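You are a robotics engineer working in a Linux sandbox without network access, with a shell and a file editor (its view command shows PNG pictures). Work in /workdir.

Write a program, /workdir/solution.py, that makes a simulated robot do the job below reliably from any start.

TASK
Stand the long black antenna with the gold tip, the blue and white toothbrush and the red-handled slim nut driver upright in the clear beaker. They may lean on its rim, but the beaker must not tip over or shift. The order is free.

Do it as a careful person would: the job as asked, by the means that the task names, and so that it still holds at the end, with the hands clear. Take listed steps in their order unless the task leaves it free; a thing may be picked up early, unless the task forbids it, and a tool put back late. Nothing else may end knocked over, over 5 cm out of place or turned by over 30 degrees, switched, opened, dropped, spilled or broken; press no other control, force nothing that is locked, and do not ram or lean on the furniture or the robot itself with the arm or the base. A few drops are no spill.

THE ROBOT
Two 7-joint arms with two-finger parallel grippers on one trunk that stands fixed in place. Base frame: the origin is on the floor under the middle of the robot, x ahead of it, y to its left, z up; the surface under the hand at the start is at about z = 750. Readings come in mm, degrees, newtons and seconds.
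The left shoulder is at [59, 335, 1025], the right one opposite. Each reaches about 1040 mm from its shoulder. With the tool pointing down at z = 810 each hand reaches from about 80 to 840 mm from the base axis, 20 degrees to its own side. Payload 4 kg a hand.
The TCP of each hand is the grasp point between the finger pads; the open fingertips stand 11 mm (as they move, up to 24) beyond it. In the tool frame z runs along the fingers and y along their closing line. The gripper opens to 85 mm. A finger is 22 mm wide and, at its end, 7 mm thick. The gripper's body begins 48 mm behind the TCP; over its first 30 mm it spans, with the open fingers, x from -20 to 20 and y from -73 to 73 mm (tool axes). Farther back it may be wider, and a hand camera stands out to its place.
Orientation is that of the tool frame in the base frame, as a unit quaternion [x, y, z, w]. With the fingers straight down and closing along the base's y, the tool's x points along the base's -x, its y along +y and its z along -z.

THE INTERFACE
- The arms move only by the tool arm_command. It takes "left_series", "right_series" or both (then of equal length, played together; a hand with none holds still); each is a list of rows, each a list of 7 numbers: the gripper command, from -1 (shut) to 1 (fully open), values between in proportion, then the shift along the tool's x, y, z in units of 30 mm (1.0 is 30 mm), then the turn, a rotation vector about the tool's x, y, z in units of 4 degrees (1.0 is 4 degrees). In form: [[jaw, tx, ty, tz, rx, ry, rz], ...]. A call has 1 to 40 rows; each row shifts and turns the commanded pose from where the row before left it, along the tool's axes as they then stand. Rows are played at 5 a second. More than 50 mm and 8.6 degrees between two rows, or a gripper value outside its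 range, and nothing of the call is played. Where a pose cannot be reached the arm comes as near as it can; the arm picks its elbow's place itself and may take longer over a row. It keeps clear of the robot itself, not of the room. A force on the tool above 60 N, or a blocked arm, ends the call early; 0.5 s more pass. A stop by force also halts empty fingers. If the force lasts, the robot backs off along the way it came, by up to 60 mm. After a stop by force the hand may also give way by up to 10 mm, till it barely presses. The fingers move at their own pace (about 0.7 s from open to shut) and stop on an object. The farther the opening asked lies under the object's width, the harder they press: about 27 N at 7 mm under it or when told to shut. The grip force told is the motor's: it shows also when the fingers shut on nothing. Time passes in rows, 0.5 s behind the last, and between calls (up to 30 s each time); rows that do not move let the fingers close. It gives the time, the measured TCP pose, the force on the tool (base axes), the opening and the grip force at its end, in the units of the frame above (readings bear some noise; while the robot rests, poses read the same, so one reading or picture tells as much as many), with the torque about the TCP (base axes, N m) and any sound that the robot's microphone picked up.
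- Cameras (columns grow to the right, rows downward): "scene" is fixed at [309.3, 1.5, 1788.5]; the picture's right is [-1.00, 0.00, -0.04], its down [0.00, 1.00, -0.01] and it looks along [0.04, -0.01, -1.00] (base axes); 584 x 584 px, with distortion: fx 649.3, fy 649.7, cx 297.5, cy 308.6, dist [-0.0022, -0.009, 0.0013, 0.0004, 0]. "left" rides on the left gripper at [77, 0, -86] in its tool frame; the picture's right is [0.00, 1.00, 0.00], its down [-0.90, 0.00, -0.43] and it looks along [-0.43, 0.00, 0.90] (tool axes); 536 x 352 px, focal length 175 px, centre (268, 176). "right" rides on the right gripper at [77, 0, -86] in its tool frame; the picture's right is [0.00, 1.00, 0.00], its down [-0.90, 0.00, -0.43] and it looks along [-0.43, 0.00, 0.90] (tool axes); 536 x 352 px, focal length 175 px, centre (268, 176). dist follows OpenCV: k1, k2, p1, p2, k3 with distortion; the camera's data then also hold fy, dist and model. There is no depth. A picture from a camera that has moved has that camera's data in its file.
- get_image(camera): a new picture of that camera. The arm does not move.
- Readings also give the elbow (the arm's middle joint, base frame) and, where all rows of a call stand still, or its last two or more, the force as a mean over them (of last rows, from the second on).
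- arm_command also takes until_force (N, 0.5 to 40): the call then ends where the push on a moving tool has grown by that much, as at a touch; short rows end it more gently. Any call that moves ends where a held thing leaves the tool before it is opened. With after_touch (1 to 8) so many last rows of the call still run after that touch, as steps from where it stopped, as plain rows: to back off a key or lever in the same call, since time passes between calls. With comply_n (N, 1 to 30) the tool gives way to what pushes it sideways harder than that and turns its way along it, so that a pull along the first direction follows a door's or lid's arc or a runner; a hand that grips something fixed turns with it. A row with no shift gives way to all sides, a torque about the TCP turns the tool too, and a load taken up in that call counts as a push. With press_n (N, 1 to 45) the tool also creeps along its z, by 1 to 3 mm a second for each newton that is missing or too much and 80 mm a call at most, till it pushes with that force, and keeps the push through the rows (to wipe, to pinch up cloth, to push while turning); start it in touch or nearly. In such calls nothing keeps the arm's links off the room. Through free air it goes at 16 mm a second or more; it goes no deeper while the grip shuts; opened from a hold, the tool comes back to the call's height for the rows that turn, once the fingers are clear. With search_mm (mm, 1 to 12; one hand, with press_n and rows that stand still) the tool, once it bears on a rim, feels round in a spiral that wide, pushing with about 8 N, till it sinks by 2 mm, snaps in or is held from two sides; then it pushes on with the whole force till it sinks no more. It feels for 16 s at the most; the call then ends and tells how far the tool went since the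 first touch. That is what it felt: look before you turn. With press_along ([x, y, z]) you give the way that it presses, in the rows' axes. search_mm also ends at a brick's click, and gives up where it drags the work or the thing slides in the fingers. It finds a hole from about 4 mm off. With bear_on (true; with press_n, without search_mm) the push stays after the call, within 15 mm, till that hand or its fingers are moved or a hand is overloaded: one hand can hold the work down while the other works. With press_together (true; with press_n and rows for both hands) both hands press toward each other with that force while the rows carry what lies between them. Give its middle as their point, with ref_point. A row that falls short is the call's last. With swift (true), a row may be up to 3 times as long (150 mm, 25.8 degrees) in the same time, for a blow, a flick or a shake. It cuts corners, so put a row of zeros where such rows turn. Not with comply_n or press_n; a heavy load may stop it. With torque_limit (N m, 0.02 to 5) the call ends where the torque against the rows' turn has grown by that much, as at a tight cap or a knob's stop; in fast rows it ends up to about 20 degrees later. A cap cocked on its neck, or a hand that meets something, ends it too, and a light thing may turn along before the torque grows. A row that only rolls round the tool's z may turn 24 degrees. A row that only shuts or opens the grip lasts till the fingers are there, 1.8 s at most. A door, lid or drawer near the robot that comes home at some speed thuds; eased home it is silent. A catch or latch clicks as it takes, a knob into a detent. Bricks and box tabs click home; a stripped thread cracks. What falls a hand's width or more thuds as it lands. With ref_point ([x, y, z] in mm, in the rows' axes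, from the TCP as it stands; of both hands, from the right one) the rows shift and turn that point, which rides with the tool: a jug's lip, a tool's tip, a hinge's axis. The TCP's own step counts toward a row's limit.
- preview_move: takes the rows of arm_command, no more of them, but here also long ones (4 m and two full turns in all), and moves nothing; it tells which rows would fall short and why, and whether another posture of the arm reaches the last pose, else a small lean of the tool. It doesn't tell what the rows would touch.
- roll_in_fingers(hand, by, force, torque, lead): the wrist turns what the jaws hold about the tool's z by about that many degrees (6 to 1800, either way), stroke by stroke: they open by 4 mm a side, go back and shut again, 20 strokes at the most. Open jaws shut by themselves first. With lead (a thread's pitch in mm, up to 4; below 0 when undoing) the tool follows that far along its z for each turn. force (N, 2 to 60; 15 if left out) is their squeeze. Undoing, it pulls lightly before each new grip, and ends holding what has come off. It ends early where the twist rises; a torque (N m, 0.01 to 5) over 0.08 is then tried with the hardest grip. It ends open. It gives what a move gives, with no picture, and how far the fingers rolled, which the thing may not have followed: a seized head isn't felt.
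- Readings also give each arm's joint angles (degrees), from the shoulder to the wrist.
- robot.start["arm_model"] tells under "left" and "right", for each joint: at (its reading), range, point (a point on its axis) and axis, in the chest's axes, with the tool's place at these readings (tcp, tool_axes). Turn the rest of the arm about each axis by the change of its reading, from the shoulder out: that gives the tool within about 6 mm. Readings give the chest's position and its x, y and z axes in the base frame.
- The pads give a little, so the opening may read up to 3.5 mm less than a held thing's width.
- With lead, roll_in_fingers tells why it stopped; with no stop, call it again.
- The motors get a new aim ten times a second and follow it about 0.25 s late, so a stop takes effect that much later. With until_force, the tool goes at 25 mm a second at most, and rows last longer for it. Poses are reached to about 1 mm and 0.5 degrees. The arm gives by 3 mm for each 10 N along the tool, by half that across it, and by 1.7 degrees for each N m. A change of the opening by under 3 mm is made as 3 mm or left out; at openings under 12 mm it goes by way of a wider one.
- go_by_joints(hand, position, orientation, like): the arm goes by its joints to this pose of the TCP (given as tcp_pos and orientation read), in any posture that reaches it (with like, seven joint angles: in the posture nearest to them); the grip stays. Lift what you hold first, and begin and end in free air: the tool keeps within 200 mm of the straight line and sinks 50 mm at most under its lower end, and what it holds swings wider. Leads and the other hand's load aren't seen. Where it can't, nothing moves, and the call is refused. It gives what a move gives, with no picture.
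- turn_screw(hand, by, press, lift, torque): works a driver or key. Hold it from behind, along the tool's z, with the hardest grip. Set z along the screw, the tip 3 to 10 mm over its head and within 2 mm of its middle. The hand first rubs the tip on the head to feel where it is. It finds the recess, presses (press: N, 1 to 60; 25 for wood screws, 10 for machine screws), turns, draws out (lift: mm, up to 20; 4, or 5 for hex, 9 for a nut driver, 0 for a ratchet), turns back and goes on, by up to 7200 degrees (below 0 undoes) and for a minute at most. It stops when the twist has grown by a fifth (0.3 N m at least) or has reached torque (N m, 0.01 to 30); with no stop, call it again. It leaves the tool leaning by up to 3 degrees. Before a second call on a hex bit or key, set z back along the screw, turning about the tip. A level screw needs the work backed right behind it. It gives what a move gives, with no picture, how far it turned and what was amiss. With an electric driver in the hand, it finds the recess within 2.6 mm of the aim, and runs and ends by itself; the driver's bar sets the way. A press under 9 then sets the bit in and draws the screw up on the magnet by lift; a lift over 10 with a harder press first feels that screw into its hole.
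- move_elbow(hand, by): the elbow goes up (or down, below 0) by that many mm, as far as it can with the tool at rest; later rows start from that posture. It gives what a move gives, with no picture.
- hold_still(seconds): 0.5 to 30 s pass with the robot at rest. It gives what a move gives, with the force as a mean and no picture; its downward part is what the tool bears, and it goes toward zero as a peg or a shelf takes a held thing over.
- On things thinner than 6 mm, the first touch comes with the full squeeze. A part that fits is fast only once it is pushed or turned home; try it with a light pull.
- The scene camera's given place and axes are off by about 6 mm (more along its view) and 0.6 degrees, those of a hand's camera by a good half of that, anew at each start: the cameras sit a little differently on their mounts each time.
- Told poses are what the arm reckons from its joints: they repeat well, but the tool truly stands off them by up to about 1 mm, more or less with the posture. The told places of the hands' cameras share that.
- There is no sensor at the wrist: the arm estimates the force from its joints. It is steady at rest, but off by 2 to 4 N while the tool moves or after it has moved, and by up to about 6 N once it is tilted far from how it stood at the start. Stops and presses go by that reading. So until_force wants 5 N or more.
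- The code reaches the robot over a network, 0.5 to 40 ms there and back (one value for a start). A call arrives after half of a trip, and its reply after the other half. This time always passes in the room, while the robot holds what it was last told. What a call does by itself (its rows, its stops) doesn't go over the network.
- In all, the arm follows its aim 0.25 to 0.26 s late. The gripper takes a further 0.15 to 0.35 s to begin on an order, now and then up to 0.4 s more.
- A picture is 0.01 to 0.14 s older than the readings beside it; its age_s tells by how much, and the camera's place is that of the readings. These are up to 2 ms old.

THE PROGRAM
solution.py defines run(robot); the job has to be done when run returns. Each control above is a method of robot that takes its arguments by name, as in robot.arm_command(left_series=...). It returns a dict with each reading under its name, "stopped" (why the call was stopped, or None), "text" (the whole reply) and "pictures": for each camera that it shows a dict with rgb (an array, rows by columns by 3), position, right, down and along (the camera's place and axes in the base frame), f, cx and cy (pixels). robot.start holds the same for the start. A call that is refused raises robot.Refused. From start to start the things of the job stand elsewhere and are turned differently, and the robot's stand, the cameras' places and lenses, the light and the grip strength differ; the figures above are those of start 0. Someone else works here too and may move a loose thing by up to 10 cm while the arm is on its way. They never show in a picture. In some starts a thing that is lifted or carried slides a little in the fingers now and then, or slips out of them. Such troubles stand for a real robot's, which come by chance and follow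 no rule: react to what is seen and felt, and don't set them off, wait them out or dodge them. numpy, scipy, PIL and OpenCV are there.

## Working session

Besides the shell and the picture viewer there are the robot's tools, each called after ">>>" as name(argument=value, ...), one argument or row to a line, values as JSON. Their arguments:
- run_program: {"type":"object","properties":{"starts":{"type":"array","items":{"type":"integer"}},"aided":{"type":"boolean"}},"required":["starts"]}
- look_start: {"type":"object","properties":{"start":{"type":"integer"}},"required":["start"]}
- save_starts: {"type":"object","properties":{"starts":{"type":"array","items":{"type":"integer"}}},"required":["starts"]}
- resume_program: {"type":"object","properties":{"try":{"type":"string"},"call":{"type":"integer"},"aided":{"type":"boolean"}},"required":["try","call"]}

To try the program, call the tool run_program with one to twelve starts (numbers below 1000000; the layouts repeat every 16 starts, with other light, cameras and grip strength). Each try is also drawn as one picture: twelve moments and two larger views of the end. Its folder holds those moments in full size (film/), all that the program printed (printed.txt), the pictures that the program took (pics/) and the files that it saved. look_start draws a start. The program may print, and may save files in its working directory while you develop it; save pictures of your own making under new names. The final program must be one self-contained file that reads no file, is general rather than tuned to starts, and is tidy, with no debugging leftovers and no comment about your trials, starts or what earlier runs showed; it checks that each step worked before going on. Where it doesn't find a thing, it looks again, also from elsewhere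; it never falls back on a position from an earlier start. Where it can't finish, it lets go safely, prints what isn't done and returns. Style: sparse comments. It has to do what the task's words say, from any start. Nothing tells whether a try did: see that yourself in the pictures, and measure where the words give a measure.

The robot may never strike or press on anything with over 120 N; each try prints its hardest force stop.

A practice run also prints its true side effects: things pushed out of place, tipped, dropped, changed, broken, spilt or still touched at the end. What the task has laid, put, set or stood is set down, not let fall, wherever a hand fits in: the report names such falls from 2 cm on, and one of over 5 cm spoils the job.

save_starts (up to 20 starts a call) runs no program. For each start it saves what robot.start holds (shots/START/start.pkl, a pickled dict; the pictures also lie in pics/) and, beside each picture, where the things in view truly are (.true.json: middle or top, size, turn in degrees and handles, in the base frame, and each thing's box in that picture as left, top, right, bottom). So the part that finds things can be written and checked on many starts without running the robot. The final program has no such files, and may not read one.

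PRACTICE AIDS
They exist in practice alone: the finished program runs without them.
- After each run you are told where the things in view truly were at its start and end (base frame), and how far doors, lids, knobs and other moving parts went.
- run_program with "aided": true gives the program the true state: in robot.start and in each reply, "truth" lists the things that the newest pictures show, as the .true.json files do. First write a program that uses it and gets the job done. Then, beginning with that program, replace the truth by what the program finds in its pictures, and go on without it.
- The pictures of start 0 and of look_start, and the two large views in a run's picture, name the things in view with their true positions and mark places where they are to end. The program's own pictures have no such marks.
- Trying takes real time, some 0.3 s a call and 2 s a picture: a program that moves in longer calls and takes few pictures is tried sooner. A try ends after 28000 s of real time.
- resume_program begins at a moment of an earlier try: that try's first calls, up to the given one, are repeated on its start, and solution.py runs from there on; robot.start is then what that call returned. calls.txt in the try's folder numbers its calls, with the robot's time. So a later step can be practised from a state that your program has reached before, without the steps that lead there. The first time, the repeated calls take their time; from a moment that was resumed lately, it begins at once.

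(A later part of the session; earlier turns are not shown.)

```bash
cd /workdir && ls dev && wc -l dev/p*.py dev/z_log.py && cat build.sh && cat dev/p1_kin.py dev/p2_models.py
```

```text
exp2.py
exp3.py
exp4.py
explore1.py
geo.py
lib.py
mounts.pkl
p1_kin.py
p2_models.py
p3_vision.py
p4_motion.py
p5_plan.py
p6_job.py
show.py
z_log.py
  215 dev/p1_kin.py
  105 dev/p2_models.py
  306 dev/p3_vision.py
  183 dev/p4_motion.py
  265 dev/p5_plan.py
  275 dev/p6_job.py
   80 dev/z_log.py
 1429 total
#!/bin/bash
cd /workdir
cat dev/p[0-9]_*.py > solution.py
if [ "$1" != final ]; then cat dev/z_log.py >> solution.py; fi
python -m pyflakes solution.py 2>/dev/null; python -c "import ast;ast.parse(open('solution.py').read())"
"""Stands a nut driver, a toothbrush and an antenna in a clear beaker. Units: mm, radians, base frame."""
import copy
from collections import namedtuple

import cv2
import numpy as np
from scipy.sparse.csgraph import dijkstra
from scipy.spatial.transform import Rotation

TABLE = 750.0
EX, EY, UP = np.eye(3)
HANDS = ("left", "right")
OTHER = {"left": "right", "right": "left"}
rad = np.radians
norm = np.linalg.norm


# ---------------------------------------------------------------- geometry

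def unit(v):
    v = np.asarray(v, float)
    return v / np.maximum(norm(v, axis=-1, keepdims=True), 1e-9)


def dot(a, b):
    return np.sum(a * b, axis=-1)


def rot(vec):
    vec = np.asarray(vec, float)
    return Rotation.from_rotvec(vec.reshape(-1, 3)).as_matrix().reshape(vec.shape + (3,))


def turn(axis, angle):
    return rot(np.asarray(angle, float)[..., None] * axis)


def rotvec(R):
    return Rotation.from_matrix(R.reshape(-1, 3, 3)).as_rotvec().reshape(R.shape[:-1])


def tr(R):
    return np.swapaxes(R, -1, -2)


def apply(R, v):
    return (R @ np.asarray(v, float)[..., None])[..., 0]


def heading(angle):
    angle = np.asarray(angle, float)
    return np.stack([np.cos(angle), np.sin(angle), 0 * angle], -1)


def pose(R, p):
    p = np.asarray(p, float)
    T = np.zeros(np.broadcast_shapes(R.shape[:-2], p.shape[:-1]) + (4, 4))
    T[..., :3, :3], T[..., :3, 3], T[..., 3, 3] = R, p, 1
    return T


def inverse(T):
    return pose(tr(T[..., :3, :3]), -apply(tr(T[..., :3, :3]), T[..., :3, 3]))


def place(T, points):
    return points @ tr(T[..., :3, :3]) + T[..., None, :3, 3]


def shifted(T, by):
    return pose(T[..., :3, :3], T[..., :3, 3] + by)


def between(A, B, t):
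    t = np.asarray(t, float)[..., None]
    R = A[:3, :3] @ rot(t * rotvec(A[:3, :3].T @ B[:3, :3]))
    return pose(R, A[:3, 3] + t * (B[:3, 3] - A[:3, 3]))


def frame(z, x):
    z = unit(z)
    x = unit(x - z * dot(x, z)[..., None])
    x, z = np.broadcast_arrays(x, z)
    return np.stack([x, np.cross(z, x), z], -1)


def combos(*values):
    return [g.ravel() for g in np.meshgrid(*values, indexing="ij")]


def wrap(angle):
    return (angle + np.pi) % (2 * np.pi) - np.pi


def gaps(a, b):
    """Least gap between each set of spheres a (..., n, 4) and the spheres b (m, 4)."""
    if not len(b):
        return np.full(a.shape[:-2], 1e3)
    flat = a.reshape((-1,) + a.shape[-2:])
    out = np.empty(len(flat))
    for i in range(0, len(flat), 256):
        c = flat[i:i + 256, :, :3]
        d2 = dot(c, c)[..., None] + dot(b[:, :3], b[:, :3]) - 2 * c @ b[:, :3].T
        out[i:i + 256] = ((np.sqrt(np.maximum(d2, 0)) - b[:, 3]).min(-1) - flat[i:i + 256, :, 3]).min(-1)
    return out.reshape(a.shape[:-2])


def place_spheres(T, spheres):
    centres = place(T, spheres[:, :3])
    return np.concatenate([centres, np.broadcast_to(spheres[:, 3:], centres.shape[:-1] + (1,))], -1)


# ---------------------------------------------------------------- the robot's shape and joints

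def finger_swing(opening):
    return np.arccos((opening / 2 - 5.7) / 57.5) - np.arctan2(44, 37)


def fingertip(opening):
    return 57.5 * np.sin(finger_swing(opening) + np.arctan2(44, 37)) - 33.0


def gripper_spheres(opening):
    """The gripper as spheres in the tool frame; the first eight are the fingers' ends."""
    a, tip, y = finger_swing(opening), fingertip(opening), opening / 2
    knuckle = np.array([30.6 + 31.5 * np.cos(a) + 3.8 * np.sin(a), -83.5 + 31.5 * np.sin(a) - 3.8 * np.cos(a)])
    pin = np.array([y + 25.5, tip - 51])
    ends = [(x, s * (y + 4), z, 6.5) for z in (tip - 6, tip - 17) for s in (1, -1) for x in (5, -5)]
    side = [(y + 6, tip - 29, 8), (y + 12, tip - 41, 10), (y + 3, tip - 50, 12)]
    side += [(*(pin + (knuckle - pin) * t), 10) for t in (0, 0.33, 0.67, 1)] + [(44, -80, 13)]
    links = [(x, s * v, z, r) for v, z, r in side for s in (1, -1) for x in (6, -6)]
    body = [(0, 18, -66, 22), (0, -18, -66, 22), (0, 20, -90, 26), (0, -20, -90, 26), (0, 0, -122, 44)]
    boxes = [(-44, v, z, 18) for v in (11, -11) for z in (-98, -114)] + [(81, 0, -102, 23), (52, 0, -118, 12)]
    wrist = [(58, v, -156, 28) for v in (25, -25)]
    return np.array(ends + links + body + boxes + wrist, float)


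class Arm:
    LINKS = [(1, 3, np.linspace(0.15, 1, 7), 58), (3, 5, np.linspace(0.2, 1, 5), 56), (5, 6, [0.3, 0.6, 0.85], 48)]

    def __init__(self, start, hand):
        model = start["arm_model"][hand]
        chest = pose(np.array(start["chest axes"]).T, start["chest position"])
        self.at, self.range = rad(model["at"]), rad(model["range"])
        self.axis = unit(np.array(model["axis"]) @ chest[:3, :3].T)
        self.point = place(chest, np.array(model["point"]))
        axes = np.array(model["tool_axes"])
        self.tool = chest @ pose(frame(axes[2], axes[0]), model["tcp"])
        points, axes, tool = self.chain(np.zeros(7))
        self.sign = np.sign(dot(axes, np.array([UP, EY] * 3 + [UP])))
        self.upright = tool[:3, :3]
        self.lengths = np.diff([points[1, 2], points[3, 2], points[5, 2], tool[2, 3]])
        self.side = np.sign(self.point[1, 1])

    def chain(self, q):
        R, t = np.broadcast_to(np.eye(3), q.shape[:-1] + (3, 3)), np.zeros(q.shape[:-1] + (3,))
        points, axes = [], []
        for i in range(7):
            points.append(R @ self.point[i] + t)
            axes.append(R @ self.axis[i])
            R = R @ turn(self.axis[i], q[..., i] - self.at[i])
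            t = points[-1] - R @ self.point[i]
        return np.stack(points, -2), np.stack(axes, -2), pose(R, t) @ self.tool

    def fk(self, q):
        return self.chain(q)[2]

    def spheres(self, q, hand_spheres):
        points, _, tool = self.chain(q)
        links = [np.concatenate([points[..., a, :] * (1 - t) + points[..., b, :] * t,
                                 np.full(q.shape[:-1] + (1,), r)], -1) for a, b, ts, r in self.LINKS for t in ts]
        return np.stack(links, -2), place_spheres(tool, hand_spheres)

    def refine(self, q, T, steps=4):
        """The joints nearest to q that reach T, and how far they miss it."""
        for step in range(steps + 1):
            points, axes, tool = self.chain(q)
            error = np.concatenate([T[..., :3, 3] - tool[..., :3, 3],
                                    300 * rotvec(T[..., :3, :3] @ tr(tool[..., :3, :3]))], -1)
            if step == steps:
                return q, norm(error, axis=-1)
            J = tr(np.concatenate([np.cross(axes, tool[..., None, :3, 3] - points), 300 * axes], -1))
            dq = apply(tr(J), np.linalg.solve(J @ tr(J) + 100 * np.eye(6), error[..., None])[..., 0])
            q = q + dq / np.maximum(1, np.abs(dq).max(-1, keepdims=True) / 0.4)

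    def postures(self, T):
        """Rough joints (n, k, 7) for poses (n, 4, 4), over elbow swivels and both wrist flips."""
        upper, fore, hand = self.lengths
        swivel, flip = combos(rad(np.arange(-75, 76, 15)), [1, -1])
        reach = (T[:, :3, 3] - hand * T[:, :3, 2] - self.point[1])[:, None]
        span = np.clip(norm(reach, axis=-1, keepdims=True), 150, upper + fore - 0.01)
        along = unit(reach)
        lift = unit(UP - along * along[..., 2:])
        out = lift * np.cos(swivel)[:, None] + np.cross(along, lift) * np.sin(swivel)[:, None]
        a = (upper ** 2 - fore ** 2 + span ** 2) / (2 * span)
        elbow = a * along + np.sqrt(upper ** 2 - a ** 2) * out
        q1, q2 = np.arctan2(elbow[..., 1], elbow[..., 0]), np.arccos(elbow[..., 2] / upper)
        R = turn(UP, q1) @ turn(EY, q2)
        f = apply(tr(R), unit(span * along - elbow))
        q3, q4 = np.arctan2(f[..., 1], f[..., 0]), np.arccos(np.clip(f[..., 2], -1, 1))
        W = tr(R @ turn(UP, q3) @ turn(EY, q4)) @ T[:, None, :3, :3] @ self.upright.T
        q5 = np.arctan2(flip * W[..., 1, 2], flip * W[..., 0, 2])
        q6 = flip * np.arccos(np.clip(W[..., 2, 2], -1, 1))
        q7 = np.arctan2(flip * W[..., 2, 1], -flip * W[..., 2, 0])
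        return np.stack([q1, q2, q3, q4, q5, q6, q7], -1) * self.sign

    def margin(self, q):
        return np.minimum(q - self.range[:, 0], self.range[:, 1] - q).min(-1)

    def strain(self, q):
        """Grows toward the joints' ends and a straight wrist, elbow or shoulder; infinite beyond them."""
        room = np.degrees(np.concatenate([q - self.range[:, 0], self.range[:, 1] - q, q[..., [3]] - rad(8),
                                          np.abs(q[..., [1, 5]]) + rad(3)], -1))
        cost = (np.maximum(0, 1 - room / 28) ** 2).sum(-1) * 3 + 0.15 * q[..., 2] ** 2
        return np.where(room.min(-1) > 4, cost, np.inf)


# ---------------------------------------------------------------- the things' shapes

RED, BLUE, DARK, PALE, GLASS = range(5)
RIM_Z, FLOOR_Z = 70.0, 3.0
RIM_INNER, RIM_OUTER, FLOOR_RADIUS = 31.3, 34.0, 27.0


def outline(colour, centres, tangents, radii, sides, weight=1.0, depth=None):
    """Edge elements: centre, tangent, side (0 at an end), two radii, colour, weight, depth of the colour."""
    centres = np.atleast_2d(centres)
    n = len(centres)
    radii = np.broadcast_to(radii, (n, 2))
    depth = radii.min(1) if depth is None else np.full(n, depth)
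    return np.vstack([np.column_stack([centres, np.broadcast_to(unit(tangents), (n, 3)), np.full(n, side), radii,
                                       np.full(n, colour), np.full(n, weight), depth]) for side in sides])


class Item:
    """A long thing. Its frame starts at the end that goes down; x runs along it, z is up while it lies."""

    def __init__(self, name, colour, rest, profile, bands, holds, tilts, clear, lean, flatness=0.0,
                 curved=False, flat_foot=False):
        self.name, self.colour, self.rest, self.flatness, self.curved = name, colour, rest, flatness, curved
        self.holds, self.best_hold, self.tilts, self.clear = holds, holds[0], tilts, clear
        self.lean, self.flat_foot, self.profile = rad(lean), flat_foot, np.array(profile, float)
        self.length = self.profile[-1, 0]
        parts = []
        for band_colour, a, b, weight, ends in bands:
            s = np.linspace(a + 4, b - 4, max(2, int((b - a) / 7)))
            parts.append(outline(band_colour, self.centre(s), self.tangent(s), self.radii(s), (1, -1), weight))
            for s, way, kind in ((a, -1, ends[0]), (b, 1, ends[1])):
                r = self.radii(s - way * 5).min() if kind == "o" else 0.0
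                if kind != "-":
                    parts.append(outline(band_colour, self.centre(s - way * r), way * self.tangent(s),
                                         (r, self.radii(s).min() - r if kind == "|" else 0), (0,), 2.5 * weight, 9))
        self.edges = np.vstack(parts)
        first = self.radii(5).min()
        s = np.linspace(0.8 * first, self.length - 4, int(self.length / 6))
        self.spheres = np.column_stack([self.centre(s), self.radii(s).max(-1)])

    def centre(self, s):
        s = np.asarray(s, float)
        return np.stack([s] + [np.interp(s, self.profile[:, 0], self.profile[:, k]) for k in (1, 2)], -1)

    def tangent(self, s):
        s = np.clip(s, 10, self.length - 10)
        return unit((self.centre(s + 10) - self.centre(s - 10)) * (1, 1, 0))

    def radii(self, s):
        return np.stack([np.interp(s, self.profile[:, 0], self.profile[:, k]) for k in (3, 4)], -1)

    def lying(self, x, y, yaw, flipped=0):
        R = turn(UP, yaw) @ turn(EX, np.pi * flipped)
        return pose(R, np.stack(np.broadcast_arrays(x, y, TABLE + self.rest), -1) - R[..., 0] * self.length / 2)

    def middle(self, T):
        return place(T, self.centre([self.length / 2]))[..., 0, :]


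# Profiles: place along the thing, offsets of its middle, half width, half height.
# Bands: colour, from, to, weight, and whether each end is round, a flat border or not drawn.
DRIVER = Item("nut driver", RED, 8.7,
              [(0, 0, 0, 7.5, 7), (4, 0, 0, 9.5, 9), (64, 0, 0, 9.5, 9), (75, 0, 0, 5.5, 5.5), (76, 0, 0, 3, 3),
               (135, 0, 0, 3, 3), (139, 0, 0, 5.7, 5.7), (156, 0, 0, 5.7, 5.7)],
              [(RED, 0, 75, 1, "o|"), (PALE, 76, 135, 0.4, "--"), (PALE, 137, 156, 0.4, "-o")],
              holds=(118, 104), tilts=(0, 12, 24), clear=(0.36, 0.12), lean=3, flat_foot=True)
ANTENNA = Item("antenna", DARK, 4.5,
               [(s, y, 0, 4.5, 4.5) for s, y in ((0, 0), (44, -0.4), (77, -0.2), (110, 2.2), (132, 5.1), (154, 9.2),
                                                 (176, 15.8), (191, 22), (206, 30.5))],
               [(DARK, 12, 206, 1, "|o")], holds=(115, 103), tilts=(0,), clear=(0.5, 0.3), lean=10, curved=True)
BRUSH = Item("toothbrush", BLUE, 4.5,
             [(0, 0, 0, 5, 3.5), (8, 0, 0, 6.5, 4.3), (40, 0, 0, 7.4, 4.5), (75, 0, 0, 7, 4.3), (95, 0, 0, 5.3, 3.6),
              (125, 0, 0, 4, 3), (152, 0, 0, 3.6, 2.6), (160, 0, 0, 5, 2.6), (163, 0, 5, 6, 7), (190, 0, 5, 5.5, 7)],
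             [(PALE, 0, 23, 0.5, "o-"), (BLUE, 23, 95, 1, "||"), (PALE, 95, 158, 0.5, "--"),
              (PALE, 163, 190, 0.3, "-o")],
             holds=(125, 108, 138), tilts=(0,), clear=(0.36, 0.12), lean=18, flatness=0.5)
ITEMS = (DRIVER, ANTENNA, BRUSH)


class Beaker:
    name, clear = "beaker", (0.35, 0.03)

    def __init__(self):
        ring, floor = heading(rad(np.arange(0, 360, 7.5))), heading(rad(np.arange(0, 360, 12)))
        self.edges = np.vstack([
            outline(GLASS, ring * 32.7 + UP * (RIM_Z - 0.7), np.cross(UP, ring), 1.3, (1, -1), 0.7),
            outline(GLASS, floor * FLOOR_RADIUS + UP * FLOOR_Z, np.cross(floor, UP), 0.0, (1,), 1, 20)])

    def middle(self, T):
        return T[..., :3, 3] + 45 * UP


def fingertip_edges():
    corners = np.array([(8.2, 51, 6), (8.2, 51, 9.8), (8.2, 43, 9.8), (-11, 43, 9.8), (-11, 43, -22)])
    parts = []
    for side in (1, -1):
        line = corners * (1, side, 1)
        for a, b, n in zip(line, line[1:], (2, 4, 7, 8)):
            parts.append(outline(DARK, np.linspace(a, b, n + 2)[1:-1], b - a, 0.0, (-side,), 1, 5))
    return np.vstack(parts)


BEAKER, FINGERTIP_EDGES = Beaker(), fingertip_edges()
```

```bash
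cd /workdir && cat dev/p3_vision.py
```

```text
# ---------------------------------------------------------------- seeing

class View:
    """One picture as maps of how red, blue, dark, pale and glassy each pixel is, with the robot masked out."""

    def __init__(self, picture, hidden, mount=np.eye(4)):
        self.picture = picture
        self.told = pose(np.array([picture[k] for k in ("right", "down", "along")]).T, picture["position"])
        self.pose = self.told @ mount
        self.f = picture["f"]
        rgb = cv2.GaussianBlur(picture["rgb"].astype(np.float32), (0, 0), 0.5)
        r, g, b = np.moveaxis(rgb, -1, 0)
        wood = (r > 1.15 * g) & (r < 1.8 * g) & (g > 1.45 * b) & (r > 90)
        if wood.sum() > 500:
            rgb = rgb * ((215, 150, 65) / np.median(rgb[wood], 0)).astype(np.float32)
        r, g, b = np.moveaxis(rgb, -1, 0)
        total, bright, tint = r + g + b + 30, rgb.max(-1), b / (r + 10)
        lit = np.clip((bright - 60) / 40, 0, 1)
        self.maps = np.clip(np.stack([np.minimum(r - 2 * g + b, 1.2 * (r - b)) / total / 0.45,
                                      ((b - r) / total + 0.12) / 0.3,
                                      (185 - bright) / 115,
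                                      (tint - 0.35) / 0.45 * lit,
                                      (tint - 0.22) / 0.5 * lit]), 0, 1)
        self.wood = (np.abs(g / (r + 1) - 0.7) < 0.13) & (tint < 0.6) & (bright > 95)
        self.foreign = np.clip(np.maximum(205 - r, b - 85) / 90, 0, 1)
        self.visible = ~self.covered(hidden)

    def for_upright(self):
        """Upright faces lie in shade and mirror the table, so there anything unlike the table counts too."""
        view = copy.copy(self)
        view.maps = self.maps.copy()
        view.maps[:GLASS] = 0.4 * self.maps[:GLASS] + 0.6 * self.foreign
        return view

    def without(self, spheres):
        view = copy.copy(self)
        view.visible = self.visible & ~self.covered(spheres)
        return view

    def covered(self, spheres):
        h, w = self.wood.shape
        v, u = np.mgrid[1:h:3, 1:w:3]
        rays = unit(np.stack([(u - self.picture["cx"]) / self.f, (v - self.picture["cy"]) / self.f, 1 + 0 * u], -1))
        centres = place(inverse(self.pose), spheres[:, :3])
        distance = norm(centres, axis=1)
        far = distance > spheres[:, 3] + 20
        hit = (rays @ unit(centres[far]).T > np.sqrt(1 - (spheres[far, 3] / distance[far]) ** 2)).any(-1)
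        return cv2.resize(hit.astype(np.uint8), (w, h), interpolation=cv2.INTER_NEAREST) > 0

    def pixels(self, local):
        depth = np.maximum(local[..., 2], 1.0)
        x, y = local[..., 0] / depth, local[..., 1] / depth
        if "dist" in self.picture:
            k1, k2, p1, p2, k3 = self.picture["dist"]
            r2 = np.minimum(x * x + y * y, 1.0)
            s = 1 + r2 * (k1 + r2 * (k2 + r2 * k3))
            x, y = x * s + 2 * p1 * x * y + p2 * (r2 + 2 * x * x), y * s + p1 * (r2 + 2 * y * y) + 2 * p2 * x * y
        return self.picture["cx"] - 0.5 + self.f * x, self.picture["cy"] - 0.5 + self.picture.get("fy", self.f) * y

    def sample(self, image, u, v):
        u, v = (np.clip(c, -9, 2000).astype(np.float32) for c in (u, v))
        shape = (-1, u.shape[-1])
        return cv2.remap(image, u.reshape(shape), v.reshape(shape), cv2.INTER_LINEAR).reshape(u.shape)

    def sees(self, u, v):
        return self.sample(self.visible.astype(np.float32), u, v) > 0.99

    def on_plane(self, image, points):
        u, v = self.pixels(place(inverse(self.pose), points))
        return self.sample(image.astype(np.float32), u, v), self.sees(u, v)

    def contrast(self, edges, T, blur=1.0):
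        """For poses T (n, 4, 4): each edge element's colour step from inside to outside, and whether it is in view."""
        T = inverse(self.pose) @ T
        centre, along = place(T, edges[:, :3]), edges[:, 3:6] @ tr(T[:, :3, :3])
        side, wide, tall, colour, _, depth = edges[:, 6:].T
        ray = unit(centre)
        across = unit(np.cross(along, ray))
        end = (side == 0)[:, None]
        normal = np.where(end, np.cross(ray, across), across * side[:, None])
        upness = np.minimum(dot(across, T[:, None, :3, 2]) ** 2, 1)
        radius = np.where(side == 0, wide, np.sqrt(wide ** 2 * (1 - upness) + tall ** 2 * upness))
        facing = -unit(ray - along * dot(ray, along)[..., None])
        edge = centre + normal * radius[..., None] + facing * (tall * (side == 0))[:, None]
        (u, v), (u1, v1) = self.pixels(edge), self.pixels(edge + normal)
        scale = np.maximum(np.hypot(u1 - u, v1 - v), 1e-3)
        steps = np.maximum(blur * np.array([-2.2, -0.8, 0.8, 2.2])[:, None, None], -depth * scale)
        u, v = u + steps * (u1 - u) / scale, v + steps * (v1 - v) / scale
        seen = self.sees(u[1:3], v[1:3]).all(0) & (centre[..., 2] > 25)
        values = np.zeros(u.shape, np.float32)
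        for c in np.unique(colour):
            values[..., colour == c] = self.sample(self.maps[int(c)], u[..., colour == c], v[..., colour == c])
        step = (values[0] + values[1] - values[2] - values[3]) / 2
        return np.where(colour == GLASS, np.clip(step * 4, -0.5, 1), step), seen


def quality(views, edges, T):
    """The mean colour step over the outline that is in view, and the largest share of it in one view."""
    total = weight = share = 0
    for view in views:
        step, seen = view.contrast(edges, T[None])
        w = seen[0] * edges[:, 10]
        total, weight, share = total + w @ step[0], weight + w.sum(), max(share, w.sum() / edges[:, 10].sum())
    return total / max(weight, 1e-6), share


def fit(views, edges, make, start, spread, pull=0.0, rounds=9, count=160):
    """Cross-entropy search for the parameters whose pose make(parameters) lays the outline on the pictures."""
    rng = np.random.default_rng(0)
    start, spread = np.array(start, float), np.array(spread, float)
    shown = [view.contrast(edges, make(start[None]))[1] for view in views]
    best, cover = start, np.diag(spread ** 2)
    for k in range(rounds):
        tries = best + rng.standard_normal((count, len(start))) @ np.linalg.cholesky(cover).T
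        tries[0] = best
        T = make(tries)
        score = -pull * (((tries - start) / spread) ** 2).sum(1)
        for view, was_seen in zip(views, shown):
            if was_seen.any():
                step, seen = view.contrast(edges, T, 1 + max(0.0, 1 - 0.35 * k))
                score = score + np.where(seen, step, 0.25) @ (was_seen[0] * edges[:, 10]) / edges[:, 10].sum()
        elite = tries[np.argsort(-score)[:count // 10]]
        offsets = elite - best
        best = elite[:count // 20].mean(0)
        cover = 0.15 * cover + 0.45 * np.cov(elite.T) + 0.4 * offsets.T @ offsets / len(elite)
    return make(best[None])[0]


def nudged(T, pivot):
    """Parameters (shift, turn about the pivot), both in T's own axes, to poses."""
    def make(p):
        R = rot(p[:, 3:6])
        return T @ pose(R, pivot - R @ pivot + p[:, :3])
    return make


def fit_mount(views, tool):
    """How a hand's camera sits on its mount, from where the open fingertips appear in its pictures."""
    nominal = inverse(views[-1].told) @ tool
    middle = place(nominal, np.zeros((1, 3)))[0]
    bare = View(views[0].picture, np.zeros((0, 4)))
    bare.pose, bare.maps = np.eye(4), np.min([v.maps for v in views], 0)
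    seen = nominal
    for spread in ([3, 3, 3, 0.001, 0.001, 0.006], [1, 1, 1, 0.001, 0.001, 0.006]):
        shift = nudged(np.eye(4), middle)
        seen = fit([bare], FINGERTIP_EDGES, lambda p, T=seen: shift(p) @ T, np.zeros(6), spread, 0.002, 12, 400)
    return nominal @ inverse(seen), quality([bare], FINGERTIP_EDGES, seen)[0]


def fit_lying(views, item, T, spread=3.0):
    x, y, _ = T[:3, 3] + T[:3, 0] * item.length / 2
    start = (x, y, np.arctan2(T[1, 0], T[0, 0]))
    return fit(views, item.edges, lambda p: item.lying(*p.T, T[2, 2] < 0), start, (spread, spread, spread / 70))


def beaker_pose(xy):
    xy = np.asarray(xy, float)[..., :2]
    return pose(np.eye(3), np.concatenate([xy, np.full(xy.shape[:-1] + (1,), TABLE)], -1))


def fit_beaker(views, T, spread=3.0):
    return fit(views, BEAKER.edges, beaker_pose, T[:2, 3], (spread, spread), rounds=8, count=100)


def table_grid(cell, z, bounds=(130, 900, -700, 600)):
    x, y = np.meshgrid(np.arange(bounds[0], bounds[1], cell), np.arange(bounds[2], bounds[3], cell), indexing="ij")
    return np.stack([x, y, np.full(x.shape, TABLE + z)], -1)


def peaks(score, count, apart):
    score, found = score.copy(), []
    for _ in range(count):
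        i, j = np.unravel_index(np.argmax(score), score.shape)
        found.append((i, j))
        score[max(0, i - apart):i + apart, max(0, j - apart):j + apart] = -np.inf
    return found


def search_lying(view, item, count=3):
    """Likely poses of a lying item in one picture as (rating, pose), from its outline swept over the table."""
    cell, half = 2.5, 46
    grid = table_grid(cell, item.rest)
    image, seen = view.on_plane(view.maps[item.colour], grid)
    ridge = np.where(seen, image - cv2.blur(image, (11, 11)), 0).astype(np.float32)
    edges = item.edges[(item.edges[:, 9] == item.colour) & (item.edges[:, 6] == 1)]
    s = np.arange(edges[0, 0] - 4, edges[-1, 0] + 4, 1.0)
    yaws, flips = combos(rad(np.arange(0, 360, 5)), [0, 1] if item.curved else [0])
    best, which = np.full(image.shape, -1.0), np.zeros(image.shape, int)
    for k, (yaw, flip) in enumerate(zip(yaws, flips)):
        cells = np.round(place(item.lying(0, 0, yaw, flip), item.centre(s))[:, :2] / cell).astype(int) + half
        kernel = np.zeros((2 * half + 1, 2 * half + 1), np.float32)
        np.add.at(kernel, tuple(cells.T), 1 / len(s))
        score = cv2.filter2D(ridge, -1, kernel, borderType=cv2.BORDER_CONSTANT)
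        which[score > best] = k
        best = np.maximum(best, score)
    found = []
    for i, j in peaks(best, count, 30):
        T = item.lying(*grid[i, j, :2], yaws[which[i, j]], flips[which[i, j]])
        found.append(max((rated([view], item.edges, fit_lying([view], item, guess, 4))
                          for guess in (T, reversed_guess(item, T))), key=lambda f: f[0]))
    return found


def reversed_guess(item, T):
    """The pose with the item's coloured part in the same place, end for end."""
    s = item.edges[item.edges[:, 9] == item.colour, 0]
    a, b = item.centre([s.min(), s.max()])
    axis = np.cross(UP, unit(b - a)) if item.curved else UP
    return nudged(T, (a + b) / 2)(np.r_[0, 0, 0, axis * np.pi][None])[0]


def rated(views, edges, T):
    step, share = quality(views, edges, T)
    return step * np.sqrt(share), T


def search_beaker(view, count=6):
    cell = 2.0
    score = 0
    for z, rings in ((FLOOR_Z, ((10, 0.3), (23.5, 0.7), (30.5, -1))), (RIM_Z, ((32.7, 1), (28, -0.5), (37, -0.5)))):
        grid = table_grid(cell, z)
        image, seen = view.on_plane(view.maps[GLASS], grid)
        radius = cell * np.hypot(*np.mgrid[-22:23, -22:23])
        kernel = sum(w * (k := np.exp(-(radius - r) ** 2 / 3)) / k.sum() for r, w in rings)
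        score = score + cv2.filter2D(np.where(seen, np.minimum(image, 0.6), 0.2).astype(np.float32), -1, kernel)
    return [rated([view], BEAKER.edges, fit_beaker([view], beaker_pose(grid[i, j]))) for i, j in peaks(score, count, 15)]


def search(view, thing):
    return search_beaker(view) if thing is BEAKER else search_lying(view, thing)


def refit(views, thing, T, spread=3.0):
    return fit_beaker(views, T, spread) if thing is BEAKER else fit_lying(views, thing, T, spread)


def leads(views, thing):
    """Where on the table the thing may be, best first, by how well all the views agree."""
    ranked = []
    for _, T in sorted((lead for view in views for lead in search(view, thing)), key=lambda lead: -lead[0]):
        T = refit(views, thing, T, 5)
        if all(norm(thing.middle(T) - thing.middle(seen)) > 25 for _, seen in ranked):
            step, share = np.transpose([quality([v], thing.edges, refit([v], thing, T, 5)) for v in views])
            ranked.append((step @ share / (share.sum() + 0.4), T))
    return sorted(ranked, key=lambda lead: -lead[0])


def evenness(view, thing, T):
    """The colour step along the weakest part of the thing's main outline."""
    step, seen = view.contrast(thing.edges, T[None])
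    main = seen[0] & (thing.edges[:, 10] >= 0.7)
    return np.quantile(step[0, main], 0.15) if main.sum() > 8 else 0.0


def scores(views, edges, T, blur):
    total = np.zeros(len(T))
    for view in views:
        for i in range(0, len(T), 1000):
            step, seen = view.contrast(edges, T[i:i + 1000], blur)
            total[i:i + 1000] += np.where(seen, step, 0.1) @ edges[:, 10]
    return total


def fit_held(views, item, T, pivot, wide=False):
    """The pose of an item between the pads: it may have slid along them, or turned about their closing line."""
    spread = (3, 0.1, 1.5, 0.15 if item.curved else 0.01, 0.04, 0.002)
    make = nudged(T, pivot)
    guesses = [T]
    if wide:
        along, out, pitch = combos(np.arange(-70, 71, 7), np.arange(-12, 13, 4), rad(np.arange(-90, 91, 3)))
        tries = make(np.column_stack([along * np.cos(pitch), 0 * out, out - along * np.sin(pitch), 0 * out, pitch, 0 * out]))
        guesses += list(tries[np.argsort(-scores(views, item.edges, tries, 2.0))[:40:8]])
    found = []
    for guess in guesses:
        at = place(inverse(guess) @ T, pivot[None])[0]
        found.append(rated(views, item.edges, fit(views, item.edges, nudged(guess, at), np.zeros(6), spread, 0.004, 12, 240)))
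    return max(found, key=lambda f: f[0])


def fit_standing(views, item, beaker, guess=None):
    """The pose of an item that stands in the beaker, near a guess or anywhere in it, as (rating, pose in the beaker)."""
    def make(p):
        return beaker @ standing_pose(item, p[:, :2], np.hypot(p[:, 2], p[:, 3]), np.arctan2(p[:, 3], p[:, 2]), p[:, 4])

    if guess is None:
        x, y, way = combos(*[np.arange(-21, 22, 7.0)] * 2, rad(np.arange(0, 360, 6)))
        inside = np.hypot(x, y) < FLOOR_RADIUS - 3
        foot, way = np.column_stack([x, y])[inside], way[inside]
        lean = lean_to_rim(item, foot, way, 0 * way, 0)
        rolls = rad(np.arange(0, 360, 45)) if item.curved else [-np.pi / 2]
        tries = [np.column_stack([foot, heading(way)[:, :2] * (share * lean)[:, None], 0 * way + roll])
                 for roll in rolls for share in ([1] if item.curved else [1, 0.6, 0.1])]
        order = np.argsort(-np.concatenate([scores(views, item.edges, make(p), 2.0) for p in tries]))
        starts = np.vstack(tries)[order[:24:4]]
    else:
        axis = guess[:3, 0]
        lean, way = np.arccos(axis[2]), np.arctan2(axis[1], axis[0])
        foot = place(guess, item.spheres[:1, :3])[0, :2]
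        side = standing_pose(item, foot, lean, way, 0.0)[:3, :3].T @ guess[:3, 1]
        starts = [np.r_[foot, heading(way)[:2] * lean, np.arctan2(side[2], side[1])]]
    spread = (3, 3, 0.04, 0.04, 0.3 if item.curved else 0.1)
    rating, T = max((rated(views, item.edges, fit(views, item.edges, make, p, spread, 0.001, 12, 240)) for p in starts),
                    key=lambda f: f[0])
    return rating, inverse(beaker) @ T
```

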